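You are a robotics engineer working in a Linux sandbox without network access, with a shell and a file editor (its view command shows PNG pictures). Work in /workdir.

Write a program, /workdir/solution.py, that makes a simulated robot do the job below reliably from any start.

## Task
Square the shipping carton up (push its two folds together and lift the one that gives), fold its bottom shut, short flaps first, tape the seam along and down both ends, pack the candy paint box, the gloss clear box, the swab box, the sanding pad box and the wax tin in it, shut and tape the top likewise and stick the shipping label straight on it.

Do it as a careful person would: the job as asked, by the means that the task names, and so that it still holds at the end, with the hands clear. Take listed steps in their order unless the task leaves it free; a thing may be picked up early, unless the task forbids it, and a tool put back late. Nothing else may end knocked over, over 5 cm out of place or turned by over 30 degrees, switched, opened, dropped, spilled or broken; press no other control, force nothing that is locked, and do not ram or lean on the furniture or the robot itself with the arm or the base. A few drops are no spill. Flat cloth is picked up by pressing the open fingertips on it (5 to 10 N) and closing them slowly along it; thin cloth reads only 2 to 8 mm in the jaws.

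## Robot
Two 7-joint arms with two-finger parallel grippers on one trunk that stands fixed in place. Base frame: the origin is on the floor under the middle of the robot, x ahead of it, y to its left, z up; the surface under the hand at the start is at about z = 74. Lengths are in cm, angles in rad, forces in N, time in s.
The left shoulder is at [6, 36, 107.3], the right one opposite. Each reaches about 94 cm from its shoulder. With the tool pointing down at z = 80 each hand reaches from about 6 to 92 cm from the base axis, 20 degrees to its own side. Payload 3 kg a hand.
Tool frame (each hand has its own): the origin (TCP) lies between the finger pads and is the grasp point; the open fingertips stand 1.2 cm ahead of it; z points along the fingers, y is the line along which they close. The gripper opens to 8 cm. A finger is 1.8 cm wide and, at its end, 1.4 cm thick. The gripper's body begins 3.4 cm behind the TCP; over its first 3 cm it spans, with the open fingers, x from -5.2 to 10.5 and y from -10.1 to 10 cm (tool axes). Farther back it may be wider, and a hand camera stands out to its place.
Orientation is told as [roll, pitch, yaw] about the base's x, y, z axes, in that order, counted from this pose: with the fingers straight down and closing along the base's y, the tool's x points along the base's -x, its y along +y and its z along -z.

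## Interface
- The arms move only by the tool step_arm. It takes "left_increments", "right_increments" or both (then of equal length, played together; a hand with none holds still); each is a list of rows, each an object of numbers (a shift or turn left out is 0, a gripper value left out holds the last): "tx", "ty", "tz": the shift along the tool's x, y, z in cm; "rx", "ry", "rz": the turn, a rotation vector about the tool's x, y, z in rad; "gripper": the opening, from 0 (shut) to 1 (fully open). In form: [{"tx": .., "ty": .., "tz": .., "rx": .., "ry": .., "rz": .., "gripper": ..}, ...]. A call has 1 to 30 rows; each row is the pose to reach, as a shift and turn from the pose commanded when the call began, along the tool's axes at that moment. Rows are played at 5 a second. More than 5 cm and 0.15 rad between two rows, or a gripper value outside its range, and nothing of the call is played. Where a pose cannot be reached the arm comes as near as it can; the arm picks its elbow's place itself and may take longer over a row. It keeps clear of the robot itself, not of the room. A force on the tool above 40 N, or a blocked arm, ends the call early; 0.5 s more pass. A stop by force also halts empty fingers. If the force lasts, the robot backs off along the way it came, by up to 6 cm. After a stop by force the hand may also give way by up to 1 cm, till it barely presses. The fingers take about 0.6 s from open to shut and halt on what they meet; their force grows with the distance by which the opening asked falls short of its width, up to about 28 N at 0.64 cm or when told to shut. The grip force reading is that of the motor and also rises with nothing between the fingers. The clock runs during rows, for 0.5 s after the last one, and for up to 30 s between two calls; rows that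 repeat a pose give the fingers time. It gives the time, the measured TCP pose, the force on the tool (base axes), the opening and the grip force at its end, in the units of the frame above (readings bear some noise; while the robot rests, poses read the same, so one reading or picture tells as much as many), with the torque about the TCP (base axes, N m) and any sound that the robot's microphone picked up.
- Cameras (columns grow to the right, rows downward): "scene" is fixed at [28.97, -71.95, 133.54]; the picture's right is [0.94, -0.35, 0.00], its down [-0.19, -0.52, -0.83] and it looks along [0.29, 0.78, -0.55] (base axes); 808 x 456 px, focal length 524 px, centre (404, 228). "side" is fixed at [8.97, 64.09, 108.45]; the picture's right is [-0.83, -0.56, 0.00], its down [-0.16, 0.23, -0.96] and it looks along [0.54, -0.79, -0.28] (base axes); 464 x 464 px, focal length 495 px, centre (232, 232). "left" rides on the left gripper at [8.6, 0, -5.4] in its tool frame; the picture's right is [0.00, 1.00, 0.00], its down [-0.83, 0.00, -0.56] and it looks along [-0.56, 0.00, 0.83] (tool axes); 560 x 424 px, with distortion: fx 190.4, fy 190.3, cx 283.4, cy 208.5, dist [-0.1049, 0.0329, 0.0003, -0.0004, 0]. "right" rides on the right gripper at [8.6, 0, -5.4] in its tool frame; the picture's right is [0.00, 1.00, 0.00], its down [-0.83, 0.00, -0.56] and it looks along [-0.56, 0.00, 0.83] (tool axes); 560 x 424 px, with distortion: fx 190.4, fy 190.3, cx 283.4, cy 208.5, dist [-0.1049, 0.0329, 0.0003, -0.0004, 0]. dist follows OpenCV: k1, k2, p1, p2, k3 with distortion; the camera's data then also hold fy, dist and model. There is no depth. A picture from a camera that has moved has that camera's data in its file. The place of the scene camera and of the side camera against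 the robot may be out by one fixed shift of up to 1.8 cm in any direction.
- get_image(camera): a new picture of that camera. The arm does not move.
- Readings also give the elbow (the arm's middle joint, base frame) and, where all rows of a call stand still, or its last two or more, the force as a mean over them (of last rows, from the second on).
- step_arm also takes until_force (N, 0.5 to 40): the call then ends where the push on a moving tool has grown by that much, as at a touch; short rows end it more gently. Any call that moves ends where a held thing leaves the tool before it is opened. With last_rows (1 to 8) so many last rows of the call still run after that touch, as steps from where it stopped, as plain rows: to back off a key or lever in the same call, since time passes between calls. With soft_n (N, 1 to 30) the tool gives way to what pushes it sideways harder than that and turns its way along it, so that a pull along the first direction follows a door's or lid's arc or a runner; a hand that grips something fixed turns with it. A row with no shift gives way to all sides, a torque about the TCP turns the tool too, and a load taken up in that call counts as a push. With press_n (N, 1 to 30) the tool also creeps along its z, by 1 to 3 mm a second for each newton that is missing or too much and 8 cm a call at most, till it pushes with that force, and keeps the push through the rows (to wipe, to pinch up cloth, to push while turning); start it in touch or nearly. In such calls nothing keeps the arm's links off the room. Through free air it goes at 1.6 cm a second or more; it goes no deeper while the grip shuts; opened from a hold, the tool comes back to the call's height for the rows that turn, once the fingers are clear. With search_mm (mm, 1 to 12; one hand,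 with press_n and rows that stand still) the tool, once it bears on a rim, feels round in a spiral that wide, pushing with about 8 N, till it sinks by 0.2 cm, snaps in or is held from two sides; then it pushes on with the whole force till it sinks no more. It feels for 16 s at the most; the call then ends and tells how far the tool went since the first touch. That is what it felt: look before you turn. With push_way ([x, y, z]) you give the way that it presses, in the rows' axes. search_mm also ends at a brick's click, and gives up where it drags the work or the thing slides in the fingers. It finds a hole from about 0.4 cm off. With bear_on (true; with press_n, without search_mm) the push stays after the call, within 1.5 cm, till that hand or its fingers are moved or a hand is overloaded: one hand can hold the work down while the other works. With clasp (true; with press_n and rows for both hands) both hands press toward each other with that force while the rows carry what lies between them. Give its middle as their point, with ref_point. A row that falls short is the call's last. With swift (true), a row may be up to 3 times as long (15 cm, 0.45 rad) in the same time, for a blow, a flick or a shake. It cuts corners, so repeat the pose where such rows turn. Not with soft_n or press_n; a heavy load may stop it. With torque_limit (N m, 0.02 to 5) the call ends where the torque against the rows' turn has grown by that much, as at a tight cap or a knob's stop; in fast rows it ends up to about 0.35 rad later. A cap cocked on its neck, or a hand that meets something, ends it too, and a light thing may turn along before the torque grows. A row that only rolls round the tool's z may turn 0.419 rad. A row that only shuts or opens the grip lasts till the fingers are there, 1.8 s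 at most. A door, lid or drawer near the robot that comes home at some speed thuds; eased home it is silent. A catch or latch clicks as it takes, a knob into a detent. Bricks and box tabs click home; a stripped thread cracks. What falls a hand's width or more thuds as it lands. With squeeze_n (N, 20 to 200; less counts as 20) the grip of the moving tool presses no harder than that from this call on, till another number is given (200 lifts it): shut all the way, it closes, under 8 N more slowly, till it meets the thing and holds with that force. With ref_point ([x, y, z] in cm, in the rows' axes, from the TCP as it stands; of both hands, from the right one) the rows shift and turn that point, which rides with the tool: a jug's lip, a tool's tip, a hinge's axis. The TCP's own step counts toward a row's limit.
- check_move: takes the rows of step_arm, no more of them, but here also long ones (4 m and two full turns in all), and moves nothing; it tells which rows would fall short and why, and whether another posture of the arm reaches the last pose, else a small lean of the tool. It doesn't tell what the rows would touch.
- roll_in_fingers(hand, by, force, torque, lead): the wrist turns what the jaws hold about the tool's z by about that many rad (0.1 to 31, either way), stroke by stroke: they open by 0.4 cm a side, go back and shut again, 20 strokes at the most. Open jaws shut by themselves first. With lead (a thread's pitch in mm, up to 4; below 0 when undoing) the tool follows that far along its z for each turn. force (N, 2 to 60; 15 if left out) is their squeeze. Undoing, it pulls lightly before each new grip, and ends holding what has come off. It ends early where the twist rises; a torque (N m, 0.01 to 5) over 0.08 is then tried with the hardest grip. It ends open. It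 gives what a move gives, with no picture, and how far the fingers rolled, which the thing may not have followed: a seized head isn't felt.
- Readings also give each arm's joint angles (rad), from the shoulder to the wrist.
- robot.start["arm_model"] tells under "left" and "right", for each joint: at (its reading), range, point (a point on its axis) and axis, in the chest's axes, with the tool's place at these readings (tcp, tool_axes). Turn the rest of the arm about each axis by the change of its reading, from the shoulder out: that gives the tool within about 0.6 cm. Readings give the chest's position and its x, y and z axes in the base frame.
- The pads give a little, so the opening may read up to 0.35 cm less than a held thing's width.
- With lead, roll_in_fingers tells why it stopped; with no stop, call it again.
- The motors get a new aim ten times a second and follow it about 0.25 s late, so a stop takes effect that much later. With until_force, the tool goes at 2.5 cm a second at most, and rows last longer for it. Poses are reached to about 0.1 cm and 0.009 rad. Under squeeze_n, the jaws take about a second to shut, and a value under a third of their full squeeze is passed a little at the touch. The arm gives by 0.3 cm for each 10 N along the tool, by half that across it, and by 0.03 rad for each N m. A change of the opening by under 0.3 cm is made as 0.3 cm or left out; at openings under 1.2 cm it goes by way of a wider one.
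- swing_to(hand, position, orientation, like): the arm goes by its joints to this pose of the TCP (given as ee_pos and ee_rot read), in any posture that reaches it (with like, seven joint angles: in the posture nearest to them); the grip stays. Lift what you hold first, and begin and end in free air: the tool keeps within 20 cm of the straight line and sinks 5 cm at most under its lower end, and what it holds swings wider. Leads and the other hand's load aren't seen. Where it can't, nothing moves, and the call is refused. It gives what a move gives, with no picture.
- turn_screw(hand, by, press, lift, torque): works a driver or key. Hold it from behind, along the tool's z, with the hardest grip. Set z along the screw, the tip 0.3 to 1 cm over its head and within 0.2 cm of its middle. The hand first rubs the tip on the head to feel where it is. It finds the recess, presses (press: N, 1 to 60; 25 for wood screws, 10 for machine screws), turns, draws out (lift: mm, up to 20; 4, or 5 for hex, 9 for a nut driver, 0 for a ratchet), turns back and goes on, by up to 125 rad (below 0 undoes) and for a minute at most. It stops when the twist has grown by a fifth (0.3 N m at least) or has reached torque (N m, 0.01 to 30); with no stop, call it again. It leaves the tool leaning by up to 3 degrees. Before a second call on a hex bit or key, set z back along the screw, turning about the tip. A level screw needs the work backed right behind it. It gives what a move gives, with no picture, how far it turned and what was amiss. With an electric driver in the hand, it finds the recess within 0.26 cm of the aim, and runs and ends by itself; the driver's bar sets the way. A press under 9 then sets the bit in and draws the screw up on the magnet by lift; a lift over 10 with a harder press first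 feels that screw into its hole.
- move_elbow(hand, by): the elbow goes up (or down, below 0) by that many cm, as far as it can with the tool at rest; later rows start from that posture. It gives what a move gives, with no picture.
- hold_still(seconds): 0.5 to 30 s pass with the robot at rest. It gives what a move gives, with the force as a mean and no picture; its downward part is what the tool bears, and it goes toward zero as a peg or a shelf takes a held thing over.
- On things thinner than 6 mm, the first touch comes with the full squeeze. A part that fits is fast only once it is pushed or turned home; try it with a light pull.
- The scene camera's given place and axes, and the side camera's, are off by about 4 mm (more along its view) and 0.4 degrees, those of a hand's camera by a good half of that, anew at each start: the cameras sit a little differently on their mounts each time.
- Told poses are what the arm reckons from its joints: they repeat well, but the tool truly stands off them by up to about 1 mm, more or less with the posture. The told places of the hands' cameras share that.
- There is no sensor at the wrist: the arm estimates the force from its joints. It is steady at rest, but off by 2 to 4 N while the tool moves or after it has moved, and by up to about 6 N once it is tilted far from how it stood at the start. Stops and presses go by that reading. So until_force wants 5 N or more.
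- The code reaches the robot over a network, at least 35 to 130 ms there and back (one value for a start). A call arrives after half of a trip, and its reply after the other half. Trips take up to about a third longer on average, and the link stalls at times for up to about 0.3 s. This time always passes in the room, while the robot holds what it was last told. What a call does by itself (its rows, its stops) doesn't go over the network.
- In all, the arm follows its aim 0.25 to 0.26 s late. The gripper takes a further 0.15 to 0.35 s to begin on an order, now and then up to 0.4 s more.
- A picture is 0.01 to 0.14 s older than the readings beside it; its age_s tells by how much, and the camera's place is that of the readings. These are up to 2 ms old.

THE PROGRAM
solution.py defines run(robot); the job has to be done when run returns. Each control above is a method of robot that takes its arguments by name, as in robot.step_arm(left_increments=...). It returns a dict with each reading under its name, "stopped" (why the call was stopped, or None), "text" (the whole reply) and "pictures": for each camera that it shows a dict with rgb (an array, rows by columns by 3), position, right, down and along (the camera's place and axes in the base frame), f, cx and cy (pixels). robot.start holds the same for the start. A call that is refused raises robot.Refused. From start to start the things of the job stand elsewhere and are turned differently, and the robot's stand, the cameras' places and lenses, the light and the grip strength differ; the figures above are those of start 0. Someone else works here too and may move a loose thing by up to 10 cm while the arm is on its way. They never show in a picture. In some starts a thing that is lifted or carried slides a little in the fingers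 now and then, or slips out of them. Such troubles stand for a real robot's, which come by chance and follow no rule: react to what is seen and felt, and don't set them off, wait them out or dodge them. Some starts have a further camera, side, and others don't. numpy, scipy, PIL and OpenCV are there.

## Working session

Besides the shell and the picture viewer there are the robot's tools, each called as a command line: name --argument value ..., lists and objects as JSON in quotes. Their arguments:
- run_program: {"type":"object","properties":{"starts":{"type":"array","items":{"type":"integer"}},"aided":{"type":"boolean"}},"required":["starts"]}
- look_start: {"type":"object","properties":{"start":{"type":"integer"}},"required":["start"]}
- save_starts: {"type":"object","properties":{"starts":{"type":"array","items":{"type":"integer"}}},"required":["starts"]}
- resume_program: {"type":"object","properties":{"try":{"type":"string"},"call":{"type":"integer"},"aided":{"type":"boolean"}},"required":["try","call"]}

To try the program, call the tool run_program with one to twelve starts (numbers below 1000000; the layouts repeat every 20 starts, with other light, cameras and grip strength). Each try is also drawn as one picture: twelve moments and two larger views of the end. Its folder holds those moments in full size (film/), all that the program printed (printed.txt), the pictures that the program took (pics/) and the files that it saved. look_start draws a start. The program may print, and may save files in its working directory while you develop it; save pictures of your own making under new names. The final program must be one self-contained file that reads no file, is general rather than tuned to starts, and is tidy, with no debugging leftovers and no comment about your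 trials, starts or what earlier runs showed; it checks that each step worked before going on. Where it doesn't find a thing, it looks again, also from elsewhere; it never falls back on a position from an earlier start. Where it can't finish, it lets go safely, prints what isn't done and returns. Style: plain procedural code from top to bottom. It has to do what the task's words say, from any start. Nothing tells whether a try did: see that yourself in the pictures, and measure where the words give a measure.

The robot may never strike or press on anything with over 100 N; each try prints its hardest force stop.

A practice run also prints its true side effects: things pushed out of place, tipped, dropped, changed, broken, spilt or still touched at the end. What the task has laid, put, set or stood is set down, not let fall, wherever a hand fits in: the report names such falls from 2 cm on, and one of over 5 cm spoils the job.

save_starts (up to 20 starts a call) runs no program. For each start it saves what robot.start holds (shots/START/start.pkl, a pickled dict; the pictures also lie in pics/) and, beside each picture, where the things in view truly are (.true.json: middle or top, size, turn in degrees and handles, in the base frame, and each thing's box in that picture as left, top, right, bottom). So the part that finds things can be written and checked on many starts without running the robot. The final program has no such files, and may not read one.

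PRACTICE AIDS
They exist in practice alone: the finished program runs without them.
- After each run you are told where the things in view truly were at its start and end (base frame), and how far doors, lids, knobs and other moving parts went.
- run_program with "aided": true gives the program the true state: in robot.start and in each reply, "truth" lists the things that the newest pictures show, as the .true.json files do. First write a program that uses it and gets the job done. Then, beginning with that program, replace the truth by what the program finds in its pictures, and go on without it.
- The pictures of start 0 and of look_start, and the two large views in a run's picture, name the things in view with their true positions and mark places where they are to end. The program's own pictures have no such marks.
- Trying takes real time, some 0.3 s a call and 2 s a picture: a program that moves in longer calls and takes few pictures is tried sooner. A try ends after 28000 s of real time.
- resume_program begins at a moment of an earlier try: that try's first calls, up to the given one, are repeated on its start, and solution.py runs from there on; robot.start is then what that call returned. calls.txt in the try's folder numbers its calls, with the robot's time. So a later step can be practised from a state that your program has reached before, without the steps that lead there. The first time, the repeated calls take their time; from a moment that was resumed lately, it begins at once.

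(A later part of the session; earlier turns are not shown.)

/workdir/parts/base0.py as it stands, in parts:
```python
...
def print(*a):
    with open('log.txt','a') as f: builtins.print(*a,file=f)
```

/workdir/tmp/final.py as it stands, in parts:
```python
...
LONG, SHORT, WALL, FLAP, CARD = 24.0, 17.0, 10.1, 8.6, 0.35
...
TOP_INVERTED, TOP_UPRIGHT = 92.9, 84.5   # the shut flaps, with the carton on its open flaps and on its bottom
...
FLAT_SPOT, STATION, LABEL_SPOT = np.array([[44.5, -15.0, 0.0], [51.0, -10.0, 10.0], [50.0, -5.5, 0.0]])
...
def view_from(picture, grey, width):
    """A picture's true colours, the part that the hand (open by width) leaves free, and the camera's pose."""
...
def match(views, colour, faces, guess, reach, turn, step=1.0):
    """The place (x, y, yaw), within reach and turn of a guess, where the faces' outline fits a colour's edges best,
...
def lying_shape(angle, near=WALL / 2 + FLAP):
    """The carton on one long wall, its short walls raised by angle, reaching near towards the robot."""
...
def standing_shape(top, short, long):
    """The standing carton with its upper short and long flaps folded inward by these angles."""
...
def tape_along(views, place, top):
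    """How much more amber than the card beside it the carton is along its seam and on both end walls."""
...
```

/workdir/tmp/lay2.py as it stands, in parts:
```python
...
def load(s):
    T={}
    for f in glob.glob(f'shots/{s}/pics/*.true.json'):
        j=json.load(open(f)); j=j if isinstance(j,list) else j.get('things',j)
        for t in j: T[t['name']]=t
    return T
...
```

```bash
cd /workdir && cat fin/e_flaps.py fin/f_tape.py
```

```text
# ---------------------------------------------------------------- folding the flaps

def folding(hinge, inward, camera, angle, clear=0.0):
    """The pose of a wide open hand whose one finger pushes a flap, folded inward by angle."""
    along, back = inward * sin(angle) + Z * cos(angle), Z * sin(angle) - inward * cos(angle)
    fingers, sideways = inward * sin(20) - Z * cos(20), inward * cos(20) + Z * sin(20)
    tip = hinge + along * 4.2 + back * (CARD / 2 + 0.7 * abs(sideways @ back) + clear)
    return tip - sideways * 4.7 - fingers * TIP, axes(fingers, camera)


def fold_short_flaps(place, top, flaps):
    """Fold both short flaps far into the carton and hold them there, so that they stay level."""
    across, along, _ = rot(Z, place[2]).T

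    def hands(angle, clear=0.0):
        return {hand: folding(at_height(place, top - 0.55) + along * side * HINGE_LONG, -along * side, -across, angle, clear)
                for hand, side in zip(HANDS, (1, -1))}

    follow([raised(hands(0, 2), 12)], grip=8)
    check_carton(HANDS, standing_shape(top, *flaps), place)
    follow([hands(0, 2)], step=2, until_force=10)
    follow([hands(angle) for angle in np.linspace(0, 150, 26)])
    LOG('short', FF())
    wait(8)
    follow([hands(angle) for angle in np.linspace(150, 55, 10)[1:]])
    follow([raised(hands(55), 14)])


def fold_long_flaps(place, top):
    """Fold both long flaps down and hold them there, so that they stay half shut."""
    across, along, _ = rot(Z, place[2]).T

    def hands(angle, clear=0.0, aside=0.0):
        return {hand: folding(at_height(place, top - 0.2) - across * side * HINGE_SHORT + along * side * aside,
                              across * side, along * side, angle, clear) for hand, side in zip(HANDS, (1, -1))}

    for hand, posture in zip(HANDS, ('at front flap', 'at back flap')):
        travel(hand, raised(hands(0, 2, 20), 12)[hand], posture)
    follow([raised(hands(0, 2, 18), 2)], grip=8)
    follow([hands(0, 2)], step=2.5)
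    shut = follow([hands(angle) for angle in np.linspace(0, 90, 19)], until_force=22, may_stop=True)
    LOG('long', FF())
    if shut:
        wait(8)
    last = (25, 0) if shut else (0, 2)
    follow([hands(angle, last[1]) for angle in np.linspace(90 if shut else 30, last[0], 8)[1:]])
    follow([raised(hands(*last, 18), 2), raised(hands(*last, 22), 12)])
    if not shut:
        raise Trouble('the long flaps are blocked')


def fold_flaps(top):
    """The short flaps are folded twice, as the carton may slide the first time and leave one of them too high."""
    place, flaps, _ = find_standing(top)
    if flaps[1] < HALF_SHUT:
        for _ in range(2):
            fold_short_flaps(place, top, flaps)
            place, flaps, _ = find_standing(top)
        if flaps[0] == 90:
            fold_long_flaps(place, top)
            flaps = find_standing(top)[1]
    if flaps[1] < HALF_SHUT:
        raise Trouble('the flaps did not stay folded')


# ---------------------------------------------------------------- the tape gun

GUN_HOLD = axes([sin(31), 0, -cos(31)], X)    # the right hand's axes in the gun's frame


def holding_gun(origin, frame):
    """The right hand's pose that puts the gun at this pose."""
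    return origin + frame @ GUN_GRIP, frame @ GUN_HOLD


def at_gun(place, above=0.0):
    return holding_gun(at_height(place, GUN_HEIGHT + above), rot(Z, place[2]))


def rolling(point, along, lean):
    """The right hand's pose with the gun's roller at a point and its handle trailing by lean."""
    forward, to_roll = along * sin(lean) - Z * cos(lean), -along * cos(lean) - Z * sin(lean)
    frame = np.column_stack([forward, to_roll, np.cross(forward, to_roll)])
    return holding_gun(point - frame @ GUN_ROLLER, frame)


def holds_gun():
    return abs(opening('right') - GUN_WIDTH) < 1


def hub_in_fingers():
    """How far the hub of the held gun is seen from where it belongs, along the tool's z and x."""
    (tcp, tool), pads = measured('right'), np.column_stack([Z, X, Y])
    view = seen_from(look('right', 8), tcp, tool @ pads)
    seen, quality = match([view], 'red', [(face - GUN_GRIP) @ GUN_HOLD @ pads for face in GUN_HUB], (0, 0, 0), 4, 0, 0.5)
    LOG('hub', seen[:2], quality, opening('right'), SLIP())
    return seen if quality > 0.4 else np.full(3, np.inf)


def gun_sits_well():
    return holds_gun() and near(hub_in_fingers(), state.hub, 0.7, 1)


def find_gun():
    """Search the right half of the bench for the gun. Gives its place and its attitude."""
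    looks = {(attitude, yaw): gun_looks(attitude, yaw)
             for attitude in ('hub up', 'hub down', 'on edge') for yaw in (-120, 0, 120)}
    place, (attitude, yaw), views = find(
        'the tape gun', lambda target, higher: [look_from('right', view_pose(target, -X, 6, 106 + higher))],
        looks, GUN_AREA + [9, -4, 0], 29, 60, 0.33, step=1.5)
    if attitude == 'hub up' and match(views, *looks[attitude, yaw], place, 0, 0)[1] < 0.45:
        raise Trouble('the tape gun was not seen clearly')
    return place + Z * yaw, attitude


def over_gun(place, way, above, camera):
    """Fingers down on the gun's handle, way in front of its middle, the camera to the gun's front (1) or rear (-1)."""
    forward = rot(Z, place[2]) @ X
    return at_height(place, GUN_HEIGHT + 0.5 + above) + forward * way, axes(-Z, camera * forward)


def grip_gun_from_above(place, attitude, way, camera):
    """Gives the place where the gun was gripped."""
    def hover(place):
        return over_gun(place, 5 - 2.6 * camera, 14, camera)

    travel('right', hover(place), 'down', roll=-half_turns(place[2] + 90 * (camera + 1)))
    place = close_in('the tape gun', 'right', hover, *gun_looks(attitude), place, 20, 4.4)
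    move('right', over_gun(place, way, 6, camera))
    move('right', over_gun(place, way, -0.7 * (way < 0), camera), step=1.5, until_force=10)
    set_grip('right', 0)
    if not holds_gun():
        raise Trouble('the tape gun is not in the fingers')
    return place


def carry_gun(place, attitude, goal):
    """Carry the lying gun low over the bench to a goal, turning it about its middle as far as the wrist allows."""
    turn = np.clip(half_turns(goal[2] - place[2]), -100, 100)
    camera, way = -1 if abs(half_turns(place[2] + turn / 2)) < 90 else 1, 5.5 if attitude == 'hub up' else 3.9
    place = grip_gun_from_above(place, attitude, way, camera)
    middle = at_height(goal, 0) + rot(Z, goal[2]) @ X * 9
    stops = [place] + [middle - rot(Z, yaw) @ X * 9 + Z * yaw for yaw in (place[2], place[2] + turn)]
    if follow([{'right': over_gun(stop, way, 10, camera)} for stop in stops], step=2, turn=0.1, may_stop=True):
        move('right', over_gun(stops[-1], way, -0.2, camera), step=0.8, until_force=12, may_stop=True)
    release_gun()


def ease_gun_over(place):
    """Push the gun that stands on the edge of its roll over on to its side plate."""
    yaw = np.clip(half_turns(place[2]), -165, 135)
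    poses = [(at_height(place, TABLE + z) + rot(Z, place[2]) @ [10, aside, 0], rot(Z, yaw) @ DOWN)
             for aside, z in ((6, 24), (6, 7.7), (4.2, 7.7), (0.5, 10.6), (-3, 11), (-3, 24))]
    travel('right', poses[0], 'down', roll=-yaw)
    set_grip('right', 0)
    follow([{'right': pose} for pose in poses[1:-1]], step=1, until_force=10, may_stop=True)
    move('right', poses[-1], grip=4.4)


def release_gun():
    set_grip('right', 4.4)
    shift('right', Z * 12, step=2, squeeze_n=200)


def over_lane(way, tilt):
    """The pose from which the gun hangs over the lane, with the fingers tilted along it."""
    lane = rot(Z, GUN_LANE[2])
    return at_height(GUN_LANE, GUN_HEIGHT + 30) + lane @ X * way, lane @ rot(Y, -tilt) @ DOWN


def tip_gun_over(direction, turning):
    """Stand the hanging gun on its roller and lay it down. The hand goes up (1) or down (-1) the lane on an arc,
    and turns its fingers down between two angles of it."""
    shift('right', -Z * 16, step=0.5, until_force=6, may_stop=True)
    start, towards = measured('right'), rot(Z, GUN_LANE[2]) @ X * direction
    radius = start[0][2] - GUN_HEIGHT - 0.5
    LOG('touch', start[0], FF())
    follow([{'right': (start[0] + (towards * sin(angle) + Z * (cos(angle) - 1)) * radius,
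                       between(start, over_lane(0, 0), np.interp(angle, turning, (0, 1)))[1])}
            for angle in np.linspace(0, 90, 31)[1:]], until_force=22, may_stop=True)
    LOG('laid', measured('right')[0], FF(), opening('right'))
    release_gun()


def flip_gun(place):
    """Lift the gun that lies hub down by the end of its handle, so that it hangs, and lay it down the other way."""
    grip_gun_from_above(place, 'hub down', -3.6, 1)
    for pose in over_lane(2, -20), over_lane(10, 55):
        move('right', pose, step=1.5, turn=0.06, squeeze_n=20)
        LOG('flip', SLIP(), TR().get('red tape gun', {}).get('tilt'), opening('right'))
    tip_gun_over(-1, (40, 80))


def fit_handle(views, place, height, pitch, scales):
    """Narrow down the place, height and pitch of the gun's handle, by ever smaller steps."""
    for scale in scales:
        slants = [(height + 4.5 * scale * up, pitch + 30 * scale * tip) for up in (-1, 0, 1) for tip in (-1, 0, 1)]
        fits = {slant: match(views, 'red', handle_shape(*slant), place, 26 * scale ** 2, 90 * scale, 1.6 * scale)
                for slant in slants}
        (height, pitch), (place, quality) = max(fits.items(), key=lambda fit: fit[1][1])
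    LOG('handle', place, height, pitch, quality, [TR().get('red tape gun', {}).get(k) for k in ('handles', 'yaw', 'tilt')])
    if quality < 0.3:
        raise Trouble('the tape gun was not found')
    return place, height, pitch


def free_gun():
    """Take the gun by the middle of its handle off whatever it leans on, and lay it on the bench."""
    def on_handle(place, height, pitch, above=0.0):
        frame = rot(Z, place[2]) @ rot(Y, pitch)
        return at_height(place, height) + frame @ Z * above, frame @ DOWN

    area, free = GUN_AREA + [17, 4, 0], GUN_AREA + [9, -2, 0]
    views = [look_from('right', view_pose(area + Y * aside, -X, back, 112)) for aside, back in ((-10, 12), (10, 12), (0, -8))]
    handle = fit_handle(views, area, 82.5, 0, (1, 0.6, 0.3))
    travel('right', on_handle(*handle, 14), 'down', roll=-handle[0][2])
    handle = fit_handle(views + [look('right')], *handle, (0.4, 0.2))
    move('right', on_handle(*handle, 5), grip=5.6)
    move('right', on_handle(*handle), step=1, until_force=10, may_stop=True)
    set_grip('right', 0)
    stops = [handle[0], at_height(free, handle[0][2]), free]
    if follow([{'right': on_handle(stop, 97, 0)} for stop in stops], step=1.5, turn=0.08, may_stop=True):
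        move('right', on_handle(free, GUN_HEIGHT + 0.3, 0), step=0.8, until_force=12, may_stop=True)
    release_gun()


def tidy_gun(rest, distance, turn):
    """See that the gun lies hub up near a place. Gives its place."""
    flipping = GUN_LANE + rot(Z, GUN_LANE[2]) @ X * 9 + Z * 180
    for _ in range(10):
        try:
            place, attitude = find_gun()
            if attitude == 'on edge':
                ease_gun_over(place)
            elif attitude == 'hub down' and near(place, flipping, 3, 15):
                flip_gun(place)
            elif attitude == 'hub down':
                carry_gun(place, attitude, flipping)
            elif near(place, rest, distance, turn):
                return place
            else:
                carry_gun(place, attitude, rest)
        except Trouble as trouble:
            print(f'The tape gun does not lie flat: {trouble}')
            release_gun()
            free_gun()
    raise Trouble('the tape gun could not be put back')


def lay_gun(place):
    """Set the gun down at a place, if it is still in the fingers, and take the hand off it."""
    if holds_gun():
        move('right', at_gun(place, -0.3), step=0.8, until_force=12, may_stop=True)
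    release_gun()


def reach_for_gun():
    """Hover over the gun, with the elbow out to the side. Gives the gun's place."""
    place = tidy_gun(GUN_AREA, 15, 35)
    swing_elbow()
    travel('right', at_gun(place, 14), 'at gun')
    return close_in('the tape gun', 'right', lambda place: at_gun(place, 8), *gun_looks('hub up'), place, 30, 4.4)


def lift_gun(place):
    """Pick the gun up by the front of its handle. True if it sits well in the fingers."""
    if not move('right', at_gun(place), step=1.5, until_force=10, may_stop=True):
        return False
    set_grip('right', 0)
    state.hub = hub_in_fingers()
    return near(state.hub, np.zeros(3), 1.5, 1) and shift('right', Z * 12, step=1.5, may_stop=True) and gun_sits_well()


def take_gun():
    """Gives the place where the gun lay."""
    rest = place = reach_for_gun()
    for _ in range(4):
        if lift_gun(place):
            return rest
        lay_gun(place)
        park('right')
        place = reach_for_gun()
    raise Trouble('the tape gun could not be held')


def put_gun_back(rest):
    """Bring the gun back from the taping. If it has slid to the end of its handle, it is laid down from there."""
    try:
        if holds_gun() and near(hub_in_fingers(), state.hub, 2.5, 1):
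            travel('right', at_gun(rest, 14), 'at gun', rise=8)
            lay_gun(rest)
        elif holds_gun():
            travel('right', over_lane(-10, 45), 'gun hanging', rise=6)
            tip_gun_over(1, (0, 45))
    except Trouble as trouble:
        if holds_gun():
            raise
        print(f'The tape gun slipped out of the fingers: {trouble}')
    park('right')
    tidy_gun(rest, 3, 15)


# ---------------------------------------------------------------- taping

def hold_flaps(place, top):
    """Hold both long flaps shut at their left end."""
    along = rot(Z, place[2]) @ Y
    spot, holding = at_height(place, top) + along * 9.5, axes(-Z * cos(23) - along * sin(23), along)
    travel('left', tip_at(spot + Z * 14, holding), 'on flaps')
    check_carton(['left'], standing_shape(top, 90, HALF_SHUT), place)
    move('left', tip_at(spot + Z * 7, holding), grip=5.6)
    move('left', tip_at(spot + Z * 0.8, holding), step=1)
    move('left', tip_at(spot - Z * 0.4, holding), step=0.2)
    LOG('held', FF())


def run_tape(place, top):
    """Run the tape up the right wall, along the seam and down the left wall."""
    middle, (across, along, _) = at_height(place, top), rot(Z, place[2]).T
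    posture = 'taping high' if top == TOP_INVERTED else 'taping low'

    def gun(way, height, lean):
        return rolling(middle + along * way + Z * height, along, lean)

    def hop(*spots):
        for spot in spots:
            move_exactly('right', gun(*spot), step=1, turn=0.1)

    def pressing(towards, newtons):
        """What press_n has to ask for, the gun being clear, so that the roller presses with so many newtons."""
        return towards, max(1.0, newtons - force('right') @ towards)

    def roll_on(start, end, towards, press, settle=0):
        state.aim['right'] = gun(*start)
        count = int(max(np.hypot(*np.subtract(end, start)[:2]) / 0.7, abs(end[2] - start[2]) / 3.5)) + 1
        spots = [start] * settle + list(np.linspace(start, end, count + 1)[1:])
        follow([{'right': gun(*spot)} for spot in spots], press_n=float(press),
               push_way=(gun(*np.mean([start, end], axis=0))[1].T @ towards).tolist())
        LOG_ROLL(end, middle, place[2], press)

    travel('right', gun(-18, TOP_INVERTED - top - 3, 42), posture, rise=7)
    if not gun_sits_well():
        raise Trouble('the tape gun slid in the fingers')
    move('right', gun(-15.5, -3.6, 45))
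    hop((-14.3, -3.6, 45))
    roll_on((-14.3, -3.6, 45), (-14.3, -0.5, 45), *pressing(along, 10), settle=12)
    hop((-14.6, 0, 45), (-13.4, 1.8, 30), (-11.4, 1.9, 17))
    down, press = pressing(-Z, 14)
    roll_on((-11.4, 1.9, 17), (-3, 1.9, 8), down, press, settle=8)
    shift('left', Z * 1.5, step=0.5)
    shift('left', along * 3 + Z * 8)
    move('left', (np.array([62.0, 42.0, 112.0]), state.aim['left'][1]))
    spots = np.linspace((-3, 1.9, 8), (11.5, 1.9, -45), 5)
    for start, end, more in zip(spots, spots[1:], (-1, 2, 6, 6)):    # harder as the handle leans forward
        roll_on(start, end, down, press + more)
    hop((11.7, 2.6, -45), (14.1, 1.6, -60), (14.4, -0.6, -72))

    holding, corner = axes(-Z - across / 2, across), middle + along * 9 + across * 6
    travel('left', tip_at(corner + across * 10 + along * 6 + Z * 8, holding), 'over gun')
    move('left', tip_at(corner + Z * 2, holding), grip=0)
    move('left', tip_at(corner - Z * 0.5, holding), step=0.5)
    roll_on((14.4, -0.6, -72), (14.4, -4.6, -72), *pressing(-along, 10), settle=10)
    hop((14.8, -4.6, -72), (14.6, -4.6, -36))
    roll_on((14.6, -4.6, -36), (14.6, -4.65, -36), *pressing(-along, 9), settle=10)    # the blade cuts the tape
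    hop((15.2, -4.6, -40))
    shift('left', Z * 3)
    shift('left', across * 10 + along * 6 + Z * 6)
    park('left')
    follow([{'right': gun(*spot)} for spot in np.linspace((16, 6, -40), (-19, 6, 0), 6)], step=3)


def tape_seam(top):
    place = find_standing(top)[0]
    park('right')
    hold_flaps(place, top)
    rest = take_gun()
    try:
        run_tape(place, top)
    except Trouble:
        back_off('left')
        park('left')
        shift('right', Z * 12, step=1, may_stop=True)
        raise
    finally:
        put_gun_back(rest)
    place, _, views = find_standing(top)
    if min(tape_along(views, place, top)) < TAPE_SHOWS:
        raise Trouble('the tape does not cover the seam and both ends')
```

```bash
cd /workdir && cat fin/g_pack.py fin/h_label.py fin/dev.py; cat sum.py
```

```text
# ---------------------------------------------------------------- packing

def board_views(target, higher):
    return [look_from('left', view_pose(target, -X, 10, 100 + higher))]


def come_down(hover, roll):
    """Bring the left hand to a pose over the board, from the side if it is close to the carton's flaps."""
    beside = shifted(hover, Y * max(0.0, 15 - hover[0][1]))
    travel('left', shifted(beside, Z * 14), 'down', roll=roll)
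    move('left', beside)


def tip_good_over(good, place, tall):
    """Push one of the goods that stands on an edge over, towards the middle of the board and a little upward."""
    thin, towards = good.size[2], rot(Z, place[2]) @ Y
    towards *= np.copysign(1, (GOODS_AREA - place) @ towards)
    touch = at_height(place, BOARD + tall) - towards * (thin / 2 + np.abs(towards) @ [1.3, FINGER, 0])
    poses = [tip_at(touch + towards * way + Z * up, axes(-Z, Y))
             for way, up in ((-1.8, 2), (-1.8, -1.9), (-0.4, -1.9), (0.45 * thin, -0.4), (thin, 0.1), (thin + 1.3, 0))]
    come_down(poses[0], -90)
    set_grip('left', 0)
    follow([{'left': pose} for pose in poses], step=0.8, until_force=10, may_stop=True)


def make_room(good, place, views):
    """Take one of the goods where the fingers fit between it and the others, and set it down on the board clear of them."""
    length, width, height = good.size
    others = [(other, match(views, other.colour, good_shape(other, BOARD), GOODS_AREA, 24, 90)[0])
              for other in GOODS[GOODS.index(good) + 1:]]

    def freest(places, half_x, half_y, favourite):
        """The place nearest to a favourite one at which a rectangle stays clear of the others, and the room it has."""
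        points = placed(np.mgrid[-half_x:half_x:9j, -half_y:half_y:9j, 0:1].reshape(3, -1).T, places)
        room = np.full(len(places), 0.7)
        for other, at in others:
            gaps = np.abs((points - at_height(at, 0)) @ rot(Z, at[2])) - np.divide(other.size, 2)
            room = np.minimum(room, gaps[..., :2].max(axis=2).min(axis=1))
        best = np.argmax(room - 0.03 * np.linalg.norm(places - favourite, axis=1))
        return places[best], max(0.0, room[best])

    def taking(place, z):
        frame = rot(Z, place[2])
        return tip_at(at_height(place, z) + frame @ X * way, frame @ DOWN)

    place[2] = (place[2] + 90) % 180 - 90 if length > width else -80
    forward, middle = rot(Z, place[2]) @ X, GOODS_AREA + Z * np.clip(place[2], -20, 20)
    ways = np.linspace(-1, 1, 17) * (length / 2 - FINGER) * (length > width)
    grasp, play = freest(place + np.outer(ways, forward), FINGER, width / 2 + 1.9, place)
    spot = freest(middle + np.mgrid[-9:10, -3:6, 0:1].reshape(3, -1).T, length / 2, width / 2 + 2.6, middle)[0]
    way, wide = (grasp - place) @ forward, width + 1 + 2 * play
    LOG('room', place, way, play, spot)
    come_down(taking(place, BOARD + 8), place[2])
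    move('left', taking(place, BOARD + 8), grip=wide)
    place = match([look('left')], good.colour, good_shape(good, BOARD), place, 3, 20 * (length > width), 0.5)[0]
    follow([{'left': taking(place, z)} for z in (BOARD + 8, TABLE + 0.3)], step=0.8, until_force=6, may_stop=True)
    shift('left', Z * 0.4)
    set_grip('left', 0)
    LOG('fetched', place, measured('left')[0], opening('left'))
    follow([{'left': taking(stop, BOARD + 7)} for stop in (place, spot)], step=1.5, may_stop=True)
    move('left', taking(spot, BOARD + 0.3), step=0.5, until_force=6, may_stop=True)
    set_grip('left', wide)


def tidy_good(good):
    """See that one of the goods lies flat on the board, with room for the fingers."""
    def close_views(target, higher):
        return [look_from('left', view_pose(target, side, 12, 92 + higher), roll=roll) for side, roll in ((-X, 0), (Y, -90))]

    looks = {tall: (good.colour, faces) for tall, faces in fallen_shapes(good).items()}
    place, _, views = find('the ' + good.name, board_views, looks, GOODS_AREA, 24, 90, 0.3)
    place, tall, _ = find('the ' + good.name, close_views, looks, place, 4, 90, 0.3, step=0.6)
    if tall == good.size[2]:
        make_room(good, place, views)
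    else:
        tip_good_over(good, place, tall)


def is_packed(good, carton):
    """Look into the carton from above it for one of the goods."""
    way, over, base = good.stowed[:3]
    length, width, _ = good.size
    aim = at_height(carton, 0) + rot(Z, carton[2]) @ [over, way, 0] + Z * carton[2]
    place, quality = match([look('left')], good.colour, good_shape(good, FLOOR + max(base, 0)), aim, 4, 30 * (length > width))
    LOG_FIT(good.name, 'packed', {'packed': (place, quality)})
    return quality > 0.25


def pack(good):
    """Take one of the goods from above and set it down at its place in the carton."""
    length, width, height = good.size
    way, over, base, hand_over, tilt, pitch = good.stowed
    side = 1 if over >= 0 else -1
    off_centre, depth = hand_over - over, min(0.9, height - 1.7)
    name, shape, turns = 'the ' + good.name, good_shape(good, BOARD), length > width

    def taking(place, above=0.0):
        forward = rot(Z, place[2]) @ X
        return (at_height(place, BOARD + height - depth + above) + forward * off_centre,
                axes(-Z, -side * forward) @ rot(Y, -pitch))

    def setting(share, above):
        across, along, _ = rot(Z, carton[2]).T
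        lean = rot(across, tilt * share)
        foot = (at_height(carton, FLOOR + base + above + width / 2 * abs(sin(tilt * share)))
                + along * way * share + across * (over + (side * 2.65 - hand_over) * (1 - share)))
        return (foot + lean @ (across * off_centre + Z * (height - depth)),
                lean @ axes(-Z, -side * across) @ rot(Y, -pitch * share))

    def aloft(pose):
        return at_height(pose[0], 99), pose[1]

    def check_hold():
        LOG('hold', opening('left'))
        if not width - 0.55 < opening('left') < width + 0.15:
            raise Trouble(name + ' is not in the fingers')

    def grip():
        place = find(name, board_views, {'good': (good.colour, shape)}, GOODS_AREA, 24, 90 * turns, 0.4)[0]
        lowest = -90 if side > 0 else -30                # the wrist's range
        place[2] = (place[2] - lowest) % 180 + lowest if turns else carton[2] - 90
        come_down(taking(place, 6), place[2] + 90 * (side - 1))
        place = close_in(name, 'left', lambda place: taking(place, 6), good.colour, shape, place, 45 * turns, width + 2.4)
        move('left', taking(place), step=1.5, until_force=10)
        if not near(match([look('left')], good.colour, shape, place, 3, 20 * turns, 0.5)[0], place, 0.8, 6):
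            raise Trouble(name + ' is not between the fingers')
        set_grip('left', 0)
        check_hold()
        return place

    carton = find_standing(TOP_UPRIGHT)[0]
    try:
        place = grip()
    except Trouble:
        set_grip('left', width + 2.4)
        back_off('left')
        tidy_good(good)
        raise
    try:
        shift('left', Z * 3, step=1.5)
        move('left', aloft(taking(place)))
        move('left', aloft(setting(0, 0)))
        check_carton(['left'], standing_shape(TOP_UPRIGHT, 0, 0), carton)
        check_hold()
        move('left', setting(0, 7.5 - base / 2), step=2, until_force=10)
    except Trouble:
        if opening('left') > width - 0.55:
            follow([{'left': aloft(pose)} for pose in (state.aim['left'], taking(place))])
            move('left', taking(place), step=1.5, until_force=8, may_stop=True)
        set_grip('left', width + 2.4)
        raise
    follow([{'left': setting(1, above)} for above in (4.2 - base / 2, 0.5, 0.05)], step=0.8, until_force=8, may_stop=True)
    LOG('set', measured('left')[0] - setting(1, 0)[0], FF())
    set_grip('left', width + 0.5)
    shift('left', -state.aim['left'][1][:, 2] * 2.5, step=1)
    move('left', setting(0, 7.5 - base / 2), step=2)
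    move('left', aloft(setting(0, 0)))
    if not is_packed(good, carton):
        raise Trouble(name + ' is not in the carton')


# ---------------------------------------------------------------- the label

def pinching(forward, pitch):
    """Fingers that point forward and down by pitch, one above the other."""
    return axes(forward * cos(pitch) - Z * sin(pitch), np.cross(forward, Z))


def at_label(place, ahead, above):
    """The right hand's pose at the free end of the label on its feeder."""
    forward = rot(Z, place[2]) @ X
    return at_height(place, LABEL_HEIGHT + above) + forward * (ahead - LABEL / 2), pinching(forward, 36)


def take_label():
    """Pinch the label's free end and peel it off the feeder."""
    shape = label_shape(LABEL_HEIGHT)
    place = find('the label', lambda target, higher: [look_from('right', view_pose(target, -X, 8, 100 + higher))],
                 {'label': ('white', shape)}, LABEL_AREA, 13, 45, 0.4)[0]
    travel('right', at_label(place, -8, 10), 'at label', rise=5)
    place = close_in('the label', 'right', lambda place: at_label(place, -5, 6), 'white', shape, place, 30, 4.4)
    move('right', at_label(place, -3, 0.6), step=2)
    move('right', at_label(place, 0.9, 0.6), step=0.8, until_force=10)
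    move('right', at_label(place, 1, 1.1), grip=1.6, step=0.2)
    set_grip('right', 0)
    follow([{'right': at_label(place, ahead, above)} for ahead, above in ((-3, 5.1), (-5, 15.1))], step=0.6)
    if match([look('right')], 'white', shape, place, 2, 15)[1] > 0.4:
        set_grip('right', 4.4)
        raise Trouble('the label stayed on the feeder')


def label_in_fingers(view):
    """The place of the held label in its own plane, from the TCP."""
    tcp, tool = measured('right')
    sheet = np.column_stack([tool[:, 2], -tool[:, 0], -tool[:, 1]]) @ rot(Y, 8)    # the label droops
    seen, quality = match([seen_from(view, tcp, sheet)], 'white', label_shape(0), (5, 0, 0), 3, 30, 0.5)
    LOG('in fingers', seen, quality)
    if quality < 0.35:
        raise Trouble('the label is not in the fingers')
    return seen


def lay_label(place):
    """Lay the held label down beside the seam, free end first. Gives the carton's place."""
    def laying(slope, above=0.0):
        across, along, _ = rot(Z, place[2]).T
        centre = rot(Z, -held[2]) @ at_height(held, 0)
        end = at_height(place, TOP_UPRIGHT) + along * LABEL_END[0] + across * (LABEL_END[1] + centre[1])
        return (end + (centre[0] + LABEL / 2 - 0.4) * (Z * sin(slope) - along * cos(slope)) + Z * above,
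                pinching(along, 40) @ rot(Y, held[2]))

    held = np.array([5.1, 0, 0])
    travel('right', laying(50, 5), 'labelling')
    LOG_LABEL('over', place)
    view = look('left')
    held = label_in_fingers(view)
    seen, quality = match([view], 'card', standing_shape(TOP_UPRIGHT, 90, 90), place, 12, 20)
    LOG(' hover', seen - place, quality)
    if quality > 0.25 and not near(seen, place, 1, 3):
        place = seen
    move('right', laying(50, 5))
    follow([{'right': laying(50, 0.8)}] + [{'right': laying(slope)} for slope in np.linspace(46, 12.5, 8)], step=0.5)
    LOG_LABEL('laid', place)
    return place


def press_label(place):
    """Hold the laid label down, let go of it, and press it on along its length."""
    across, along, _ = rot(Z, place[2]).T
    end = at_height(place, TOP_UPRIGHT) + along * LABEL_END[0] + across * LABEL_END[1]
    pressing = axes(-Z * cos(23) - along * sin(23), along)
    travel('left', tip_at(end + along * 2 + Z * 10, pressing), 'on flaps')
    move('left', tip_at(end - along * 2 + Z * 1.5, pressing), grip=2.8)
    move('left', tip_at(end - along * 2 + Z * 0.1, pressing), step=0.4)
    set_grip('right', 0.8)
    shift('right', -along * 3 + Z * 0.6, step=0.3)
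    shift('right', -along * 12 + Z * 10)
    LOG_LABEL('free', place)
    for way in 1.2, 4.2, 7.2, 10.2:
        shift('left', Z * 1.5)
        move('left', tip_at(end - along * way + Z * 1.2, pressing))
        move('left', tip_at(end - along * way + Z * 0.05, pressing), step=0.4)
        LOG('dab', FF())
    shift('left', Z * 3)
    shift('left', Z * 12 + along * 20)


def stick_label():
    place = find_standing(TOP_UPRIGHT, LABEL_SPOT, 1.3)[0]
    take_label()
    press_label(lay_label(place))
    place, _, views = find_standing(TOP_UPRIGHT, LABEL_SPOT, 12)
    label, quality = match(views, 'white', label_shape(TOP_UPRIGHT), place + Z * 90, 10, 30)
    LOG('label', label - place, quality)
    LOG_LABEL('end', place)
    across, along, _ = at_height(label - place, 0) @ rot(Z, place[2])
    if quality < 0.3 or abs(label[2] - place[2] - 90) > 8 or abs(across) > 5.5 or abs(along) > 6.5:
        raise Trouble('the label is not straight on the carton')



import builtins, pickle, traceback
def LOG(*a):
    with open('log.txt','a') as f: builtins.print(*[np.round(np.array(x,float),2).tolist() if isinstance(x,(np.ndarray,float,np.floating)) else x for x in a],file=f)
state.truth,state.heard,state.count,state.known,state.tag=[], '', 0, {}, ''
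def NOTE(truth):
    if truth is None: return
    state.truth=truth
def TR(): return {t['name']:t for t in state.truth}
def LOG_HEARD(reply):
    NOTE(reply.get('truth'))
    if 'snap' in reply['text'] and 'tape' in state.tag: LOG('SNAP',[l for l in reply['text'].split('\n') if 'snap' in l][0][:100],[f.line[:60] for f in traceback.extract_stack() if f.name=='run_tape'],np.round(WHERE(np.array([51,-10,TOP_UPRIGHT if 'top' in state.tag else TOP_INVERTED]),10),1),FF())
    state.heard += ' '.join(line[7:] for line in reply['text'].split('\n') if line.startswith('heard'))
def look(hand, width=None):
    r=state.robot.get_image(camera=hand); NOTE(r.get('truth')); picture=r['pictures'][hand]; state.count+=1
    pickle.dump(dict(pic=picture,truth=r.get('truth'),tool=measured(hand),hand=hand,grey=state.grey[hand],width=width or opening(hand)),open(f'v{state.count:03d}_{state.tag}_{hand}.pkl','wb'))
    return view_from(picture, state.grey[hand], width or opening(hand))
def SHOT(cam='scene'):
    r=state.robot.get_image(camera=cam); NOTE(r.get('truth')); return r['pictures'][cam]
def QQ(h): return np.round(state.last[h+'_joint angles'],2).tolist()
def FF(): return f"L{state.last['left_wrist_force']} R{state.last['right_wrist_force']}".replace(' ','').replace('R',' R')
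def THETA(): return [t['now'] if 'back' not in n else round(180-t['now'],1) for n,t in TR().items() if n.endswith('wall')][:1]
def FLAPS():
    return ' '.join(f"{n[16:].replace(' flap','').replace('bottom','B').replace('top','T').replace('front','f').replace('back','b').replace('left','l').replace('right','r').replace(' ','')}={t['now']:.0f}" for n,t in sorted(TR().items()) if 'flap' in n)
def TRUE_PLACE(name):
    T=TR()
    if 'carton' in name:
        W={n.split()[2]:np.array(t['centre']) for n,t in T.items() if n.endswith('wall')}; c=T.get('shipping carton')
        if 'left' in W and 'right' in W and THETA()[0]>80:
            d=W['left']-W['right']; d*=np.sign(d[1]); return np.r_[((W['left']+W['right'])/2)[:2],np.degrees(np.arctan2(-d[0],d[1]))]
        if c and c['foot_top_z'][1]<75: return np.r_[(np.array(c['centre'])+rot(Z,c['yaw'])@X*8.5)[:2],c['yaw']+90]
        if c and 'back' in W: return np.r_[((W['back']+c['centre'])/2)[:2],(c['yaw']+180)%180-90]
        return None
    for n,t in T.items():
        if n.endswith(name.replace('the ','')):
            return np.r_[(t['handles'][0] if 'gun' in n else t['centre'])[:2],t['yaw']+(90 if 'label' in n else 0)]
def ERR(name,place):
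    t=TRUE_PLACE(name)
    if t is None: return ''
    e=place-t; e[2]=0 if 'tin' in name else (e[2]+90)%180-90
    return f'err {np.round(e,1).tolist()}'.replace(', ',',')
def LOG_FIT(name,best,fits):
    LOG(f' v{state.count}',name[-12:],best,str(np.round(fits[best][0],1).tolist()).replace(' ',''),'q',' '.join(f'{q:.2f}'[1:] for _,q in fits.values()),ERR(name,fits[best][0]),*([THETA(),FLAPS()] if 'carton' in name and state.truth else []))
def LOG_HOVER(tag,hands,faces,place,colour='card'):
    V=[look(h) for h in hands]; a,qa=match(V,colour,faces,place,1,2); b,qb=match(V,colour,faces,place,12,20)
    LOG(f' v{state.count} hover',tag,np.round(a-place,1),round(float(qa),2),np.round(b-place,1),round(float(qb),2))
def LOG_AT(good,shape,place,turns):
    a,qa=match([look('left')],good.colour,shape,place,3,20*turns,.5); LOG(f' v{state.count} at',np.round(a-place,1),round(float(qa),2),ERR(good.name,place))
def LOG_STEP(name):
    state.tag=name.replace('the ','').replace(' ','')[:9]; LOG('##',name,state.last['time_s'],'call',getattr(state,'calls',''),state.heard); state.heard=''
def LOG_TROUBLE(e):
    LOG('EXC',' < '.join(f'{f.name}:{f.line[:50]}' for f in traceback.extract_tb(e.__traceback__)[::-1][:4]),repr(e))
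    LOG('   ',state.last['time_s'],*[f"{h} {state.last[h+'_ee_pos']} {QQ(h)} w{opening(h)}" for h in HANDS],FF(),state.heard)
def WHERE(middle,yaw):
    p,R=measured('right'); return rot(Z,yaw).T@(p+R@GUN_HOLD.T@(GUN_ROLLER-GUN_GRIP)-middle)
def SLIP():
    g=TR().get('red tape gun')
    if not g: return ''
    p,R=measured('right'); return np.round(GUN_HOLD@R.T@(np.array(g['centre'])-p)+GUN_GRIP-[9.38,1.69,0],1)
def LOG_ROLL(end,middle,yaw,press):
    LOG(' roll',np.round(WHERE(middle,yaw),1),round(press,1),np.round(rot(Z,yaw).T@force('right'),0),state.heard.replace('rip, ','').replace('rip',''),SLIP(),MARGIN('right')); state.heard=''
def MARGIN(h):
    lo,hi=np.transpose(state.arms[h]['range']); q=np.array(state.last[h+'_joint angles']); m=np.minimum(q-lo,hi-q); return f'q{m.argmin()+1}:{m.min():.2f}'
def LOG_LABEL(tag,place,*a):
    SHOT(); t=TR().get('shipping label')
    LOG(' label',tag,t and f"{np.round(rot(Z,place[2]).T@(np.array(t['centre'])-at_height(place,TOP_UPRIGHT)),1).tolist()} yaw {t['yaw']-place[2]:.1f} tilt {t['tilt']} z {t['foot_top_z']}",FF())
def INIT(robot):
    state.robot,state.last=robot,robot.start
    state.arms=robot.start.get('arm_model',ARM0); state.aim={h:measured(h) for h in HANDS}
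    state.bias=np.zeros(3)
    state.grey={h:grey_of(robot.get_image(camera=h)['pictures'][h]) for h in HANDS}
def STEPS_FROM(robot,first,last=99):
    INIT(robot)
    for step in STEPS[first:last]:
        if not attempt(*step): break
main=JOB=run
def run(robot):
    try: main(robot)
    except Exception as e: LOG_TROUBLE(e); LOG(traceback.format_exc()[-600:])
    LOG('## end',state.last['time_s'])
def LOG_MATCH(colour,d,q):
    import sys
    if sys._getframe(2).f_code.co_name in ('pack','take_label'): LOG(' match',colour,np.round(d,1),round(float(q),2))
#!/usr/bin/env python3
# short digest of the last N runs
import sys,glob,re,os
n=int(sys.argv[1]) if len(sys.argv)>1 else 1
runs=sorted(glob.glob('/workdir/runs/*'),key=lambda d:(int(d.split('/')[-1].split('_')[0]),d))[-n:]
num=lambda s:[float(x) for x in re.findall(r'-?\d+\.?\d*(?:e-?\d+)?',s)]
for d in runs:
    print('==',d.split('/')[-1]); step=''; shown=''
    if not os.path.exists(d+'/log.txt'): print(open(d+'/printed.txt').read()[-900:]); continue
    def P(s):
        global shown
        print((f'[{step}] ' if shown!=step else '  ')+s.strip().replace(', ',',')[:int(os.environ.get('W',170))]); shown=step
    L=open(d+'/log.txt').read().split('\n')
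    for k,l in enumerate(L):
        if l.startswith('## '):
            heard=l.split('call')[-1].strip() if 'call' in l else ''
            if re.sub('snap|rip|[, ]','',heard): P('heard '+heard)
            step=re.sub(r'the ','',l[3:].split(' call')[0])
            if l.startswith('## end'): print('  '+l)
        elif l.startswith('EXC'): P('EXC '+' < '.join(x.split(':')[0].strip() for x in l[4:].split(' < '))+' '+l[l.find('Trouble(',l.rfind(' < ')):][-110:] if 'Trouble' in l else l[-200:])
        elif l.startswith('!! refused'):
            if ' 1 [' not in l and ' 0.9 [' not in l: P(l)
        elif l.startswith('!!'):
            if 'row 18 (right' not in l: P(l.split('; the commanded')[0].replace('the force on the tool changed by as much as was asked','touch'))
        elif re.match(r' v\d+ .* q ',l):
            q=sorted(num(l.split(' q ')[1].split('err')[0].split('[')[0].replace('.','0.').replace('00.','0.')),reverse=True)
            e=num(l.split('err')[1].split(']')[0]) if 'err' in l else [0,0,0]
            lim=.33 if 'carton' in l else .45
            if q[0]<lim or max(abs(e[0]),abs(e[1]))>(1.3 if 'carton' in l else .95) or abs(e[2])>2.2: P(l)
        elif l.startswith('hub'):
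            v=num(l)
            if len(v)<7 or max(map(abs,v[-3:]))>.9 or v[2]<.6: P(l)
        elif l.startswith(' roll'):
            v=num(l.split(' q')[0].split(']')[-2]); m=float(l.split(':')[-1])
            if (len(v)==3 and max(map(abs,v))>.95) or m<.1: P(l)
        elif l.startswith(' hover') or l.startswith(' match'):
            v=num(l)
            if 'white' in l:
                if v[-1]>.25: P(l)
            elif max(abs(v[0]),abs(v[1]))>(1 if 'hover' in l else .4) or v[-1]<.33: P(l)
        elif l.startswith('tape shows'):
            v=num(l); m=min([max(a,b) for a,b in zip(v[:7],v[9:16])]+[v[7],v[17]])
            if 'tape' in step and m<.2: P(l)
        elif l.startswith('set '):
            if abs(num(l)[2])>.5: P(l)
        elif l.startswith('in fingers'):
            v=num(l)
            if abs(v[0]-5.1)>.6 or abs(v[1])>.5 or abs(v[2])>2 or v[3]<.5: P(l)
        elif l.startswith(' label end'): P(l.split(' L[')[0])
        elif l.startswith('Traceback') or 'Error' in l: P(l)
    pr=[x for x in open(d+'/printed.txt').read().split('\n') if x.strip()]
    print('  >',pr[-1][:100] if pr else '')
```

```bash
cd /workdir && cat tmp/ld.py; grep -n "carton" runs/090_start28/log.txt | cut -c1-200 | head -30; ls runs/088_start20 | grep turn; ls runs/090_start28 | grep turn
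```

```text
# load fin parts as a module for offline use
import glob,sys,types,pickle,numpy as np
sys.path.insert(0,'/workdir'); sys.path.insert(0,'/workdir/tmp')
src=''.join(open(f).read() for f in sorted(glob.glob('/workdir/fin/[a-y]_*.py')))
exec(compile(src,'fin','exec'))
import kin
np.set_printoptions(precision=2,suppress=True,linewidth=200)
def dls(h,p,R,q,it=8):
    m=kin.M[h]; lo,hi=m['rng'].T; q=np.array(q,float)
    for k in range(it):
        a,B,P,A=kin.fk(h,q); e=np.r_[(p-a)/100,Rotation.from_matrix(R@B.T).as_rotvec()]
        if k and np.linalg.norm(e)<1e-4: break
        J=np.vstack([np.cross(A,a-P).T/100,A.T]); d=J.T@np.linalg.inv(J@J.T+1e-6*np.eye(6))@e
        q=np.clip(q+d*min(1,.3/np.abs(d).max()),lo,hi)
    return q,np.linalg.norm(e)
def LOG(*a): print(*a)
11:## square the carton up 0.0 call  
12: v2 the carton 0 [42.9,-15.8,-5.2] q .43 .21 .19 .17 .16 .15 .17 .19 err [-0.2,-0.1,-0.2] [2.0] bB=0 bT=0 fB=-0 lB=0 rB=-0
13: v4 the carton 0 [43.8,-15.2,-1.6] q .43 .24 .22 .19 .19 .18 .14 .20 err [0.0,-0.1,0.4] [2.0] bB=0 bT=0 fB=0 lB=0 rB=0
15: v6 the carton 40 [44.2,-23.6,0.0] q .28 .33 .44 .28 .23 .26 .29 .20 err [-0.1,1.6,0.0] [39.2] bB=0 bT=0 lB=0 lT=0 rB=0
16: v8 the carton 90 [44.4,-18.8,-0.7] q .18 .20 .20 .20 .23 .28 .31 .49 err [0.0,-0.3,-0.4] [90.3] bB=0 bT=0 lB=0 lT=0 rB=0
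18: v10 the carton lying [44.4,-18.8,-0.6] q .49 .30 err [0.0,-0.3,-0.3] [90.3] bB=0 bT=0 lB=0 lT=0 rB=0
21: v12 the carton (0, 0) [51.2,-10.5,9.3] q .48 .42 .29 .29 .33 .24 err [0.2,-0.5,-0.9] [87.4] bB=0 fB=0 lB=0 rB=0 rT=0
23: v14 the carton standing [51.2,-10.5,9.3] q .24 .48 err [0.2,-0.5,-0.9] [87.4] bB=0 fB=0 lB=0 rB=0 rT=0
25: v16 the carton (0, 0) [51.2,-10.5,9.3] q .48 .42 .29 .29 .33 err [0.2,-0.5,-0.9] [87.4] bB=0 fB=0 lB=0 rB=0 rT=0
28: v20 the carton (90, 0) [51.1,-10.2,9.6] q .43 .48 .34 .32 .36 err [0.2,-0.3,-0.8] [88.8] bB=0 fB=0 lB=85 rB=92 rT=0
31: v24 the carton (90, 0) [51.1,-10.2,9.9] q .43 .48 .35 .33 .37 err [0.2,-0.3,-0.8] [88.8] bB=0 fB=0 lB=89 rB=92 rT=0
33: v26 the carton (90, 50) [51.2,-10.2,9.8] q .29 .32 .33 .47 .45 err [0.2,-0.3,-1.1] [88.3] bB=49 fB=48 lB=89 rB=92 rT=0
35: v28 the carton (90, 50) [51.3,-10.2,9.9] q .29 .32 .33 .47 .45 err [0.2,-0.3,-1.0] [88.3] bB=49 fB=48 lB=89 rB=92 rT=0
55: v38 the carton (90, 90) [51.6,-10.6,11.4] q .31 .36 .39 .42 .47 err [0.2,-0.4,-0.9] [88.3] bB=90 fB=90 lB=90 lT=0 rB=92
57:## turn the carton over 656.8 call  
58: v40 the carton lying [48.1,-11.1,11.7] q .38 .38 err [-3.3,-0.9,-0.7] [88.3] bB=90 fB=90 lB=90 lT=0 rB=92
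61: v42 the carton (90, 0) [50.1,-10.1,9.4] q .30 .33 .24 .26 .30 .29 err [3.7,0.8,-0.5] [88.3] bB=90 bT=2 lB=90 rB=90 rT=0
63: v44 the carton lying [46.5,-10.9,9.5] q .31 .44 err [0.1,-0.0,-0.4] [88.3] bB=90 bT=2 lB=90 rB=90 rT=0
64:EXC turn_over:raise Trouble('the carton does not stand on its bo < attempt:step(*arguments) Trouble('the carton does not stand on its bottom')
66:## turn the carton over 733.6 call  
67: v46 the carton lying [46.5,-11.0,9.7] q .31 .45 err [0.1,-0.1,-0.2] [88.3] bB=90 bT=2 lB=90 rB=90 rT=0
70: v48 the carton (0, 0) [51.2,-10.0,8.7] q .40 .36 .24 .26 .30 .26 err [0.1,-0.1,-0.0] [88.3] bT=1 fT=1 lT=2 rB=90 rT=0
72: v50 the carton standing [51.2,-10.0,8.7] q .40 .36 err [0.1,-0.1,-0.0] [88.3] bT=1 fT=1 lT=2 rB=90 rT=0
v039_turncarto_left.pkl
v040_turncarto_right.pkl
v041_turncarto_left.pkl
v042_turncarto_right.pkl
v043_turncarto_left.pkl
v044_turncarto_right.pkl
v039_turncarto_left.pkl
v040_turncarto_right.pkl
v041_turncarto_left.pkl
v042_turncarto_right.pkl
v043_turncarto_left.pkl
v044_turncarto_right.pkl
v045_turncarto_left.pkl
v046_turncarto_right.pkl
v047_turncarto_left.pkl
v048_turncarto_right.pkl
v049_turncarto_left.pkl
v050_turncarto_right.pkl
```

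```bash
cd /workdir && cat > tmp/k42.py <<'E'
exec(open('/workdir/tmp/ld.py').read())
def LOG_MATCH(*a): pass
def LOG(*a): pass
def VF(f):
    d=pickle.load(open(f,'rb')); v=view_from(d['pic'],d['grey'],d['width']); v.truth={t['name']:t for t in d['truth'] or []}; return v
shapes={'inv':standing_shape(TOP_INVERTED,90,90),'up':standing_shape(TOP_UPRIGHT,0,0),'ly':lying_shape(90,WALL/2+CARD)}
for d in sorted(glob.glob('/workdir/runs/08[5-9]*')+glob.glob('/workdir/runs/090*')):
    fs=sorted(glob.glob(d+'/v*_turncarto_*'))
    prs=list(zip(fs[::2],fs[1::2]))
    if not prs: continue
    sel=[prs[0],prs[-1]] if '090_start28' not in d else prs
    for a,b in sel:
        vs=[VF(a),VF(b)]
        r={k:match(vs,'card',s,STATION,14,40) for k,s in shapes.items()}
        best=max(r,key=lambda k:r[k][1])
        print(d[-11:],a.split('/')[-1][:4],best,' '.join(f'{k} {q:.2f}' for k,(p,q) in r.items()),r[best][0], 'tape',np.round(tape_along(vs,r[best][0],TOP_INVERTED)[-2:],2))
E
timeout 550 python3 tmp/k42.py
```

```text
085_start13 v039 inv inv 0.52 up 0.41 ly 0.38 [ 51.   -11.03  11.66] tape [0.5  0.58]
085_start13 v043 inv inv 0.49 up 0.44 ly 0.37 [50.84 -9.75 10.12] tape [ 0.01 -0.01]
085_start24 v039 inv inv 0.48 up 0.38 ly 0.37 [ 51.88 -11.25  12.37] tape [0.44 0.51]
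085_start24 v043 inv inv 0.46 up 0.41 ly 0.36 [51.12 -9.72 10.36] tape [ 0.01 -0.02]
085_start33 v039 inv inv 0.48 up 0.40 ly 0.33 [ 51.59 -10.59  12.13] tape [0.47 0.56]
085_start33 v043 inv inv 0.45 up 0.41 ly 0.33 [50.81 -9.81 10.  ] tape [0.01 0.  ]
086_start13 v039 inv inv 0.52 up 0.41 ly 0.38 [ 51.69 -11.09  12.49] tape [0.51 0.6 ]
086_start13 v043 inv inv 0.49 up 0.43 ly 0.37 [50.84 -9.88  9.17] tape [ 0.   -0.01]
086_start24 v039 inv inv 0.50 up 0.39 ly 0.38 [ 51.25 -10.84  12.01] tape [0.49 0.5 ]
086_start24 v043 inv inv 0.47 up 0.42 ly 0.37 [51.25 -9.72 10.36] tape [ 0.02 -0.  ]
087_start13 v039 inv inv 0.52 up 0.40 ly 0.38 [ 51.53 -11.25  13.08] tape [0.39 0.57]
087_start13 v043 inv inv 0.49 up 0.43 ly 0.36 [50.75 -9.72  9.88] tape [ 0.   -0.02]
088_start20 v039 inv inv 0.49 up 0.40 ly 0.34 [ 51.28 -10.69  11.42] tape [0.51 0.56]
088_start20 v043 inv inv 0.45 up 0.41 ly 0.32 [ 50.62 -10.    10.  ] tape [0.02 0.01]
088_start21 v039 inv inv 0.46 up 0.37 ly 0.37 [ 51.59 -11.09  13.2 ] tape [0.49 0.5 ]
088_start21 v043 inv inv 0.45 up 0.40 ly 0.34 [ 51.09 -10.34   9.88] tape [0.   0.01]
088_start22 v039 inv inv 0.50 up 0.41 ly 0.33 [ 50.91 -10.5   12.01] tape [0.49 0.52]
088_start22 v043 inv inv 0.47 up 0.43 ly 0.32 [ 50.94 -10.     9.76] tape [0.01 0.01]
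088_start23 v039 inv inv 0.37 up 0.29 ly 0.29 [51.81 -9.34 11.3 ] tape [0.35 0.57]
088_start23 v053 inv inv 0.37 up 0.30 ly 0.28 [51.84 -9.31 11.18] tape [0.34 0.54]
088_start25 v039 inv inv 0.48 up 0.39 ly 0.34 [ 51.47 -10.94  11.42] tape [0.5  0.54]
088_start25 v043 inv inv 0.45 up 0.41 ly 0.32 [ 51.38 -10.22  10.12] tape [0. 0.]
088_start26 v039 inv inv 0.49 up 0.39 ly 0.33 [ 51.03 -10.78  12.25] tape [0.53 0.58]
088_start26 v043 inv inv 0.43 up 0.40 ly 0.31 [ 50.84 -10.12   9.88] tape [0.   0.01]
088_start27 v039 inv inv 0.48 up 0.39 ly 0.32 [ 51.75 -10.84  11.07] tape [0.44 0.5 ]
088_start27 v043 inv inv 0.43 up 0.39 ly 0.33 [51.09 -9.75 10.24] tape [0.01 0.01]
088_start28 v039 inv inv 0.49 up 0.38 ly 0.38 [ 51.31 -10.75  11.18] tape [0.45 0.49]
088_start28 v045 inv inv 0.45 up 0.40 ly 0.36 [ 51.16 -10.06   9.53] tape [0. 0.]
090_start23 v039 inv inv 0.37 up 0.30 ly 0.29 [52.16 -9.78 12.13] tape [0.37 0.58]
090_start23 v043 inv inv 0.35 up 0.34 ly 0.26 [51.44 -9.97  8.7 ] tape [-0.    0.01]
090_start28 v039 inv inv 0.47 up 0.38 ly 0.38 [ 51.56 -10.56  11.42] tape [0.34 0.49]
090_start28 v041 ly inv 0.40 up 0.30 ly 0.44 [ 46.53 -10.94   9.42] tape [0.01 0.02]
090_start28 v043 ly inv 0.40 up 0.31 ly 0.44 [ 46.53 -10.94   9.51] tape [0.01 0.02]
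090_start28 v045 ly inv 0.40 up 0.31 ly 0.45 [ 46.53 -10.97   9.71] tape [0.01 0.01]
090_start28 v047 inv inv 0.44 up 0.40 ly 0.36 [ 51.22 -10.     8.7 ] tape [ 0.01 -0.01]
090_start28 v049 inv inv 0.44 up 0.40 ly 0.36 [ 51.22 -10.     8.93] tape [ 0. -0.]
```

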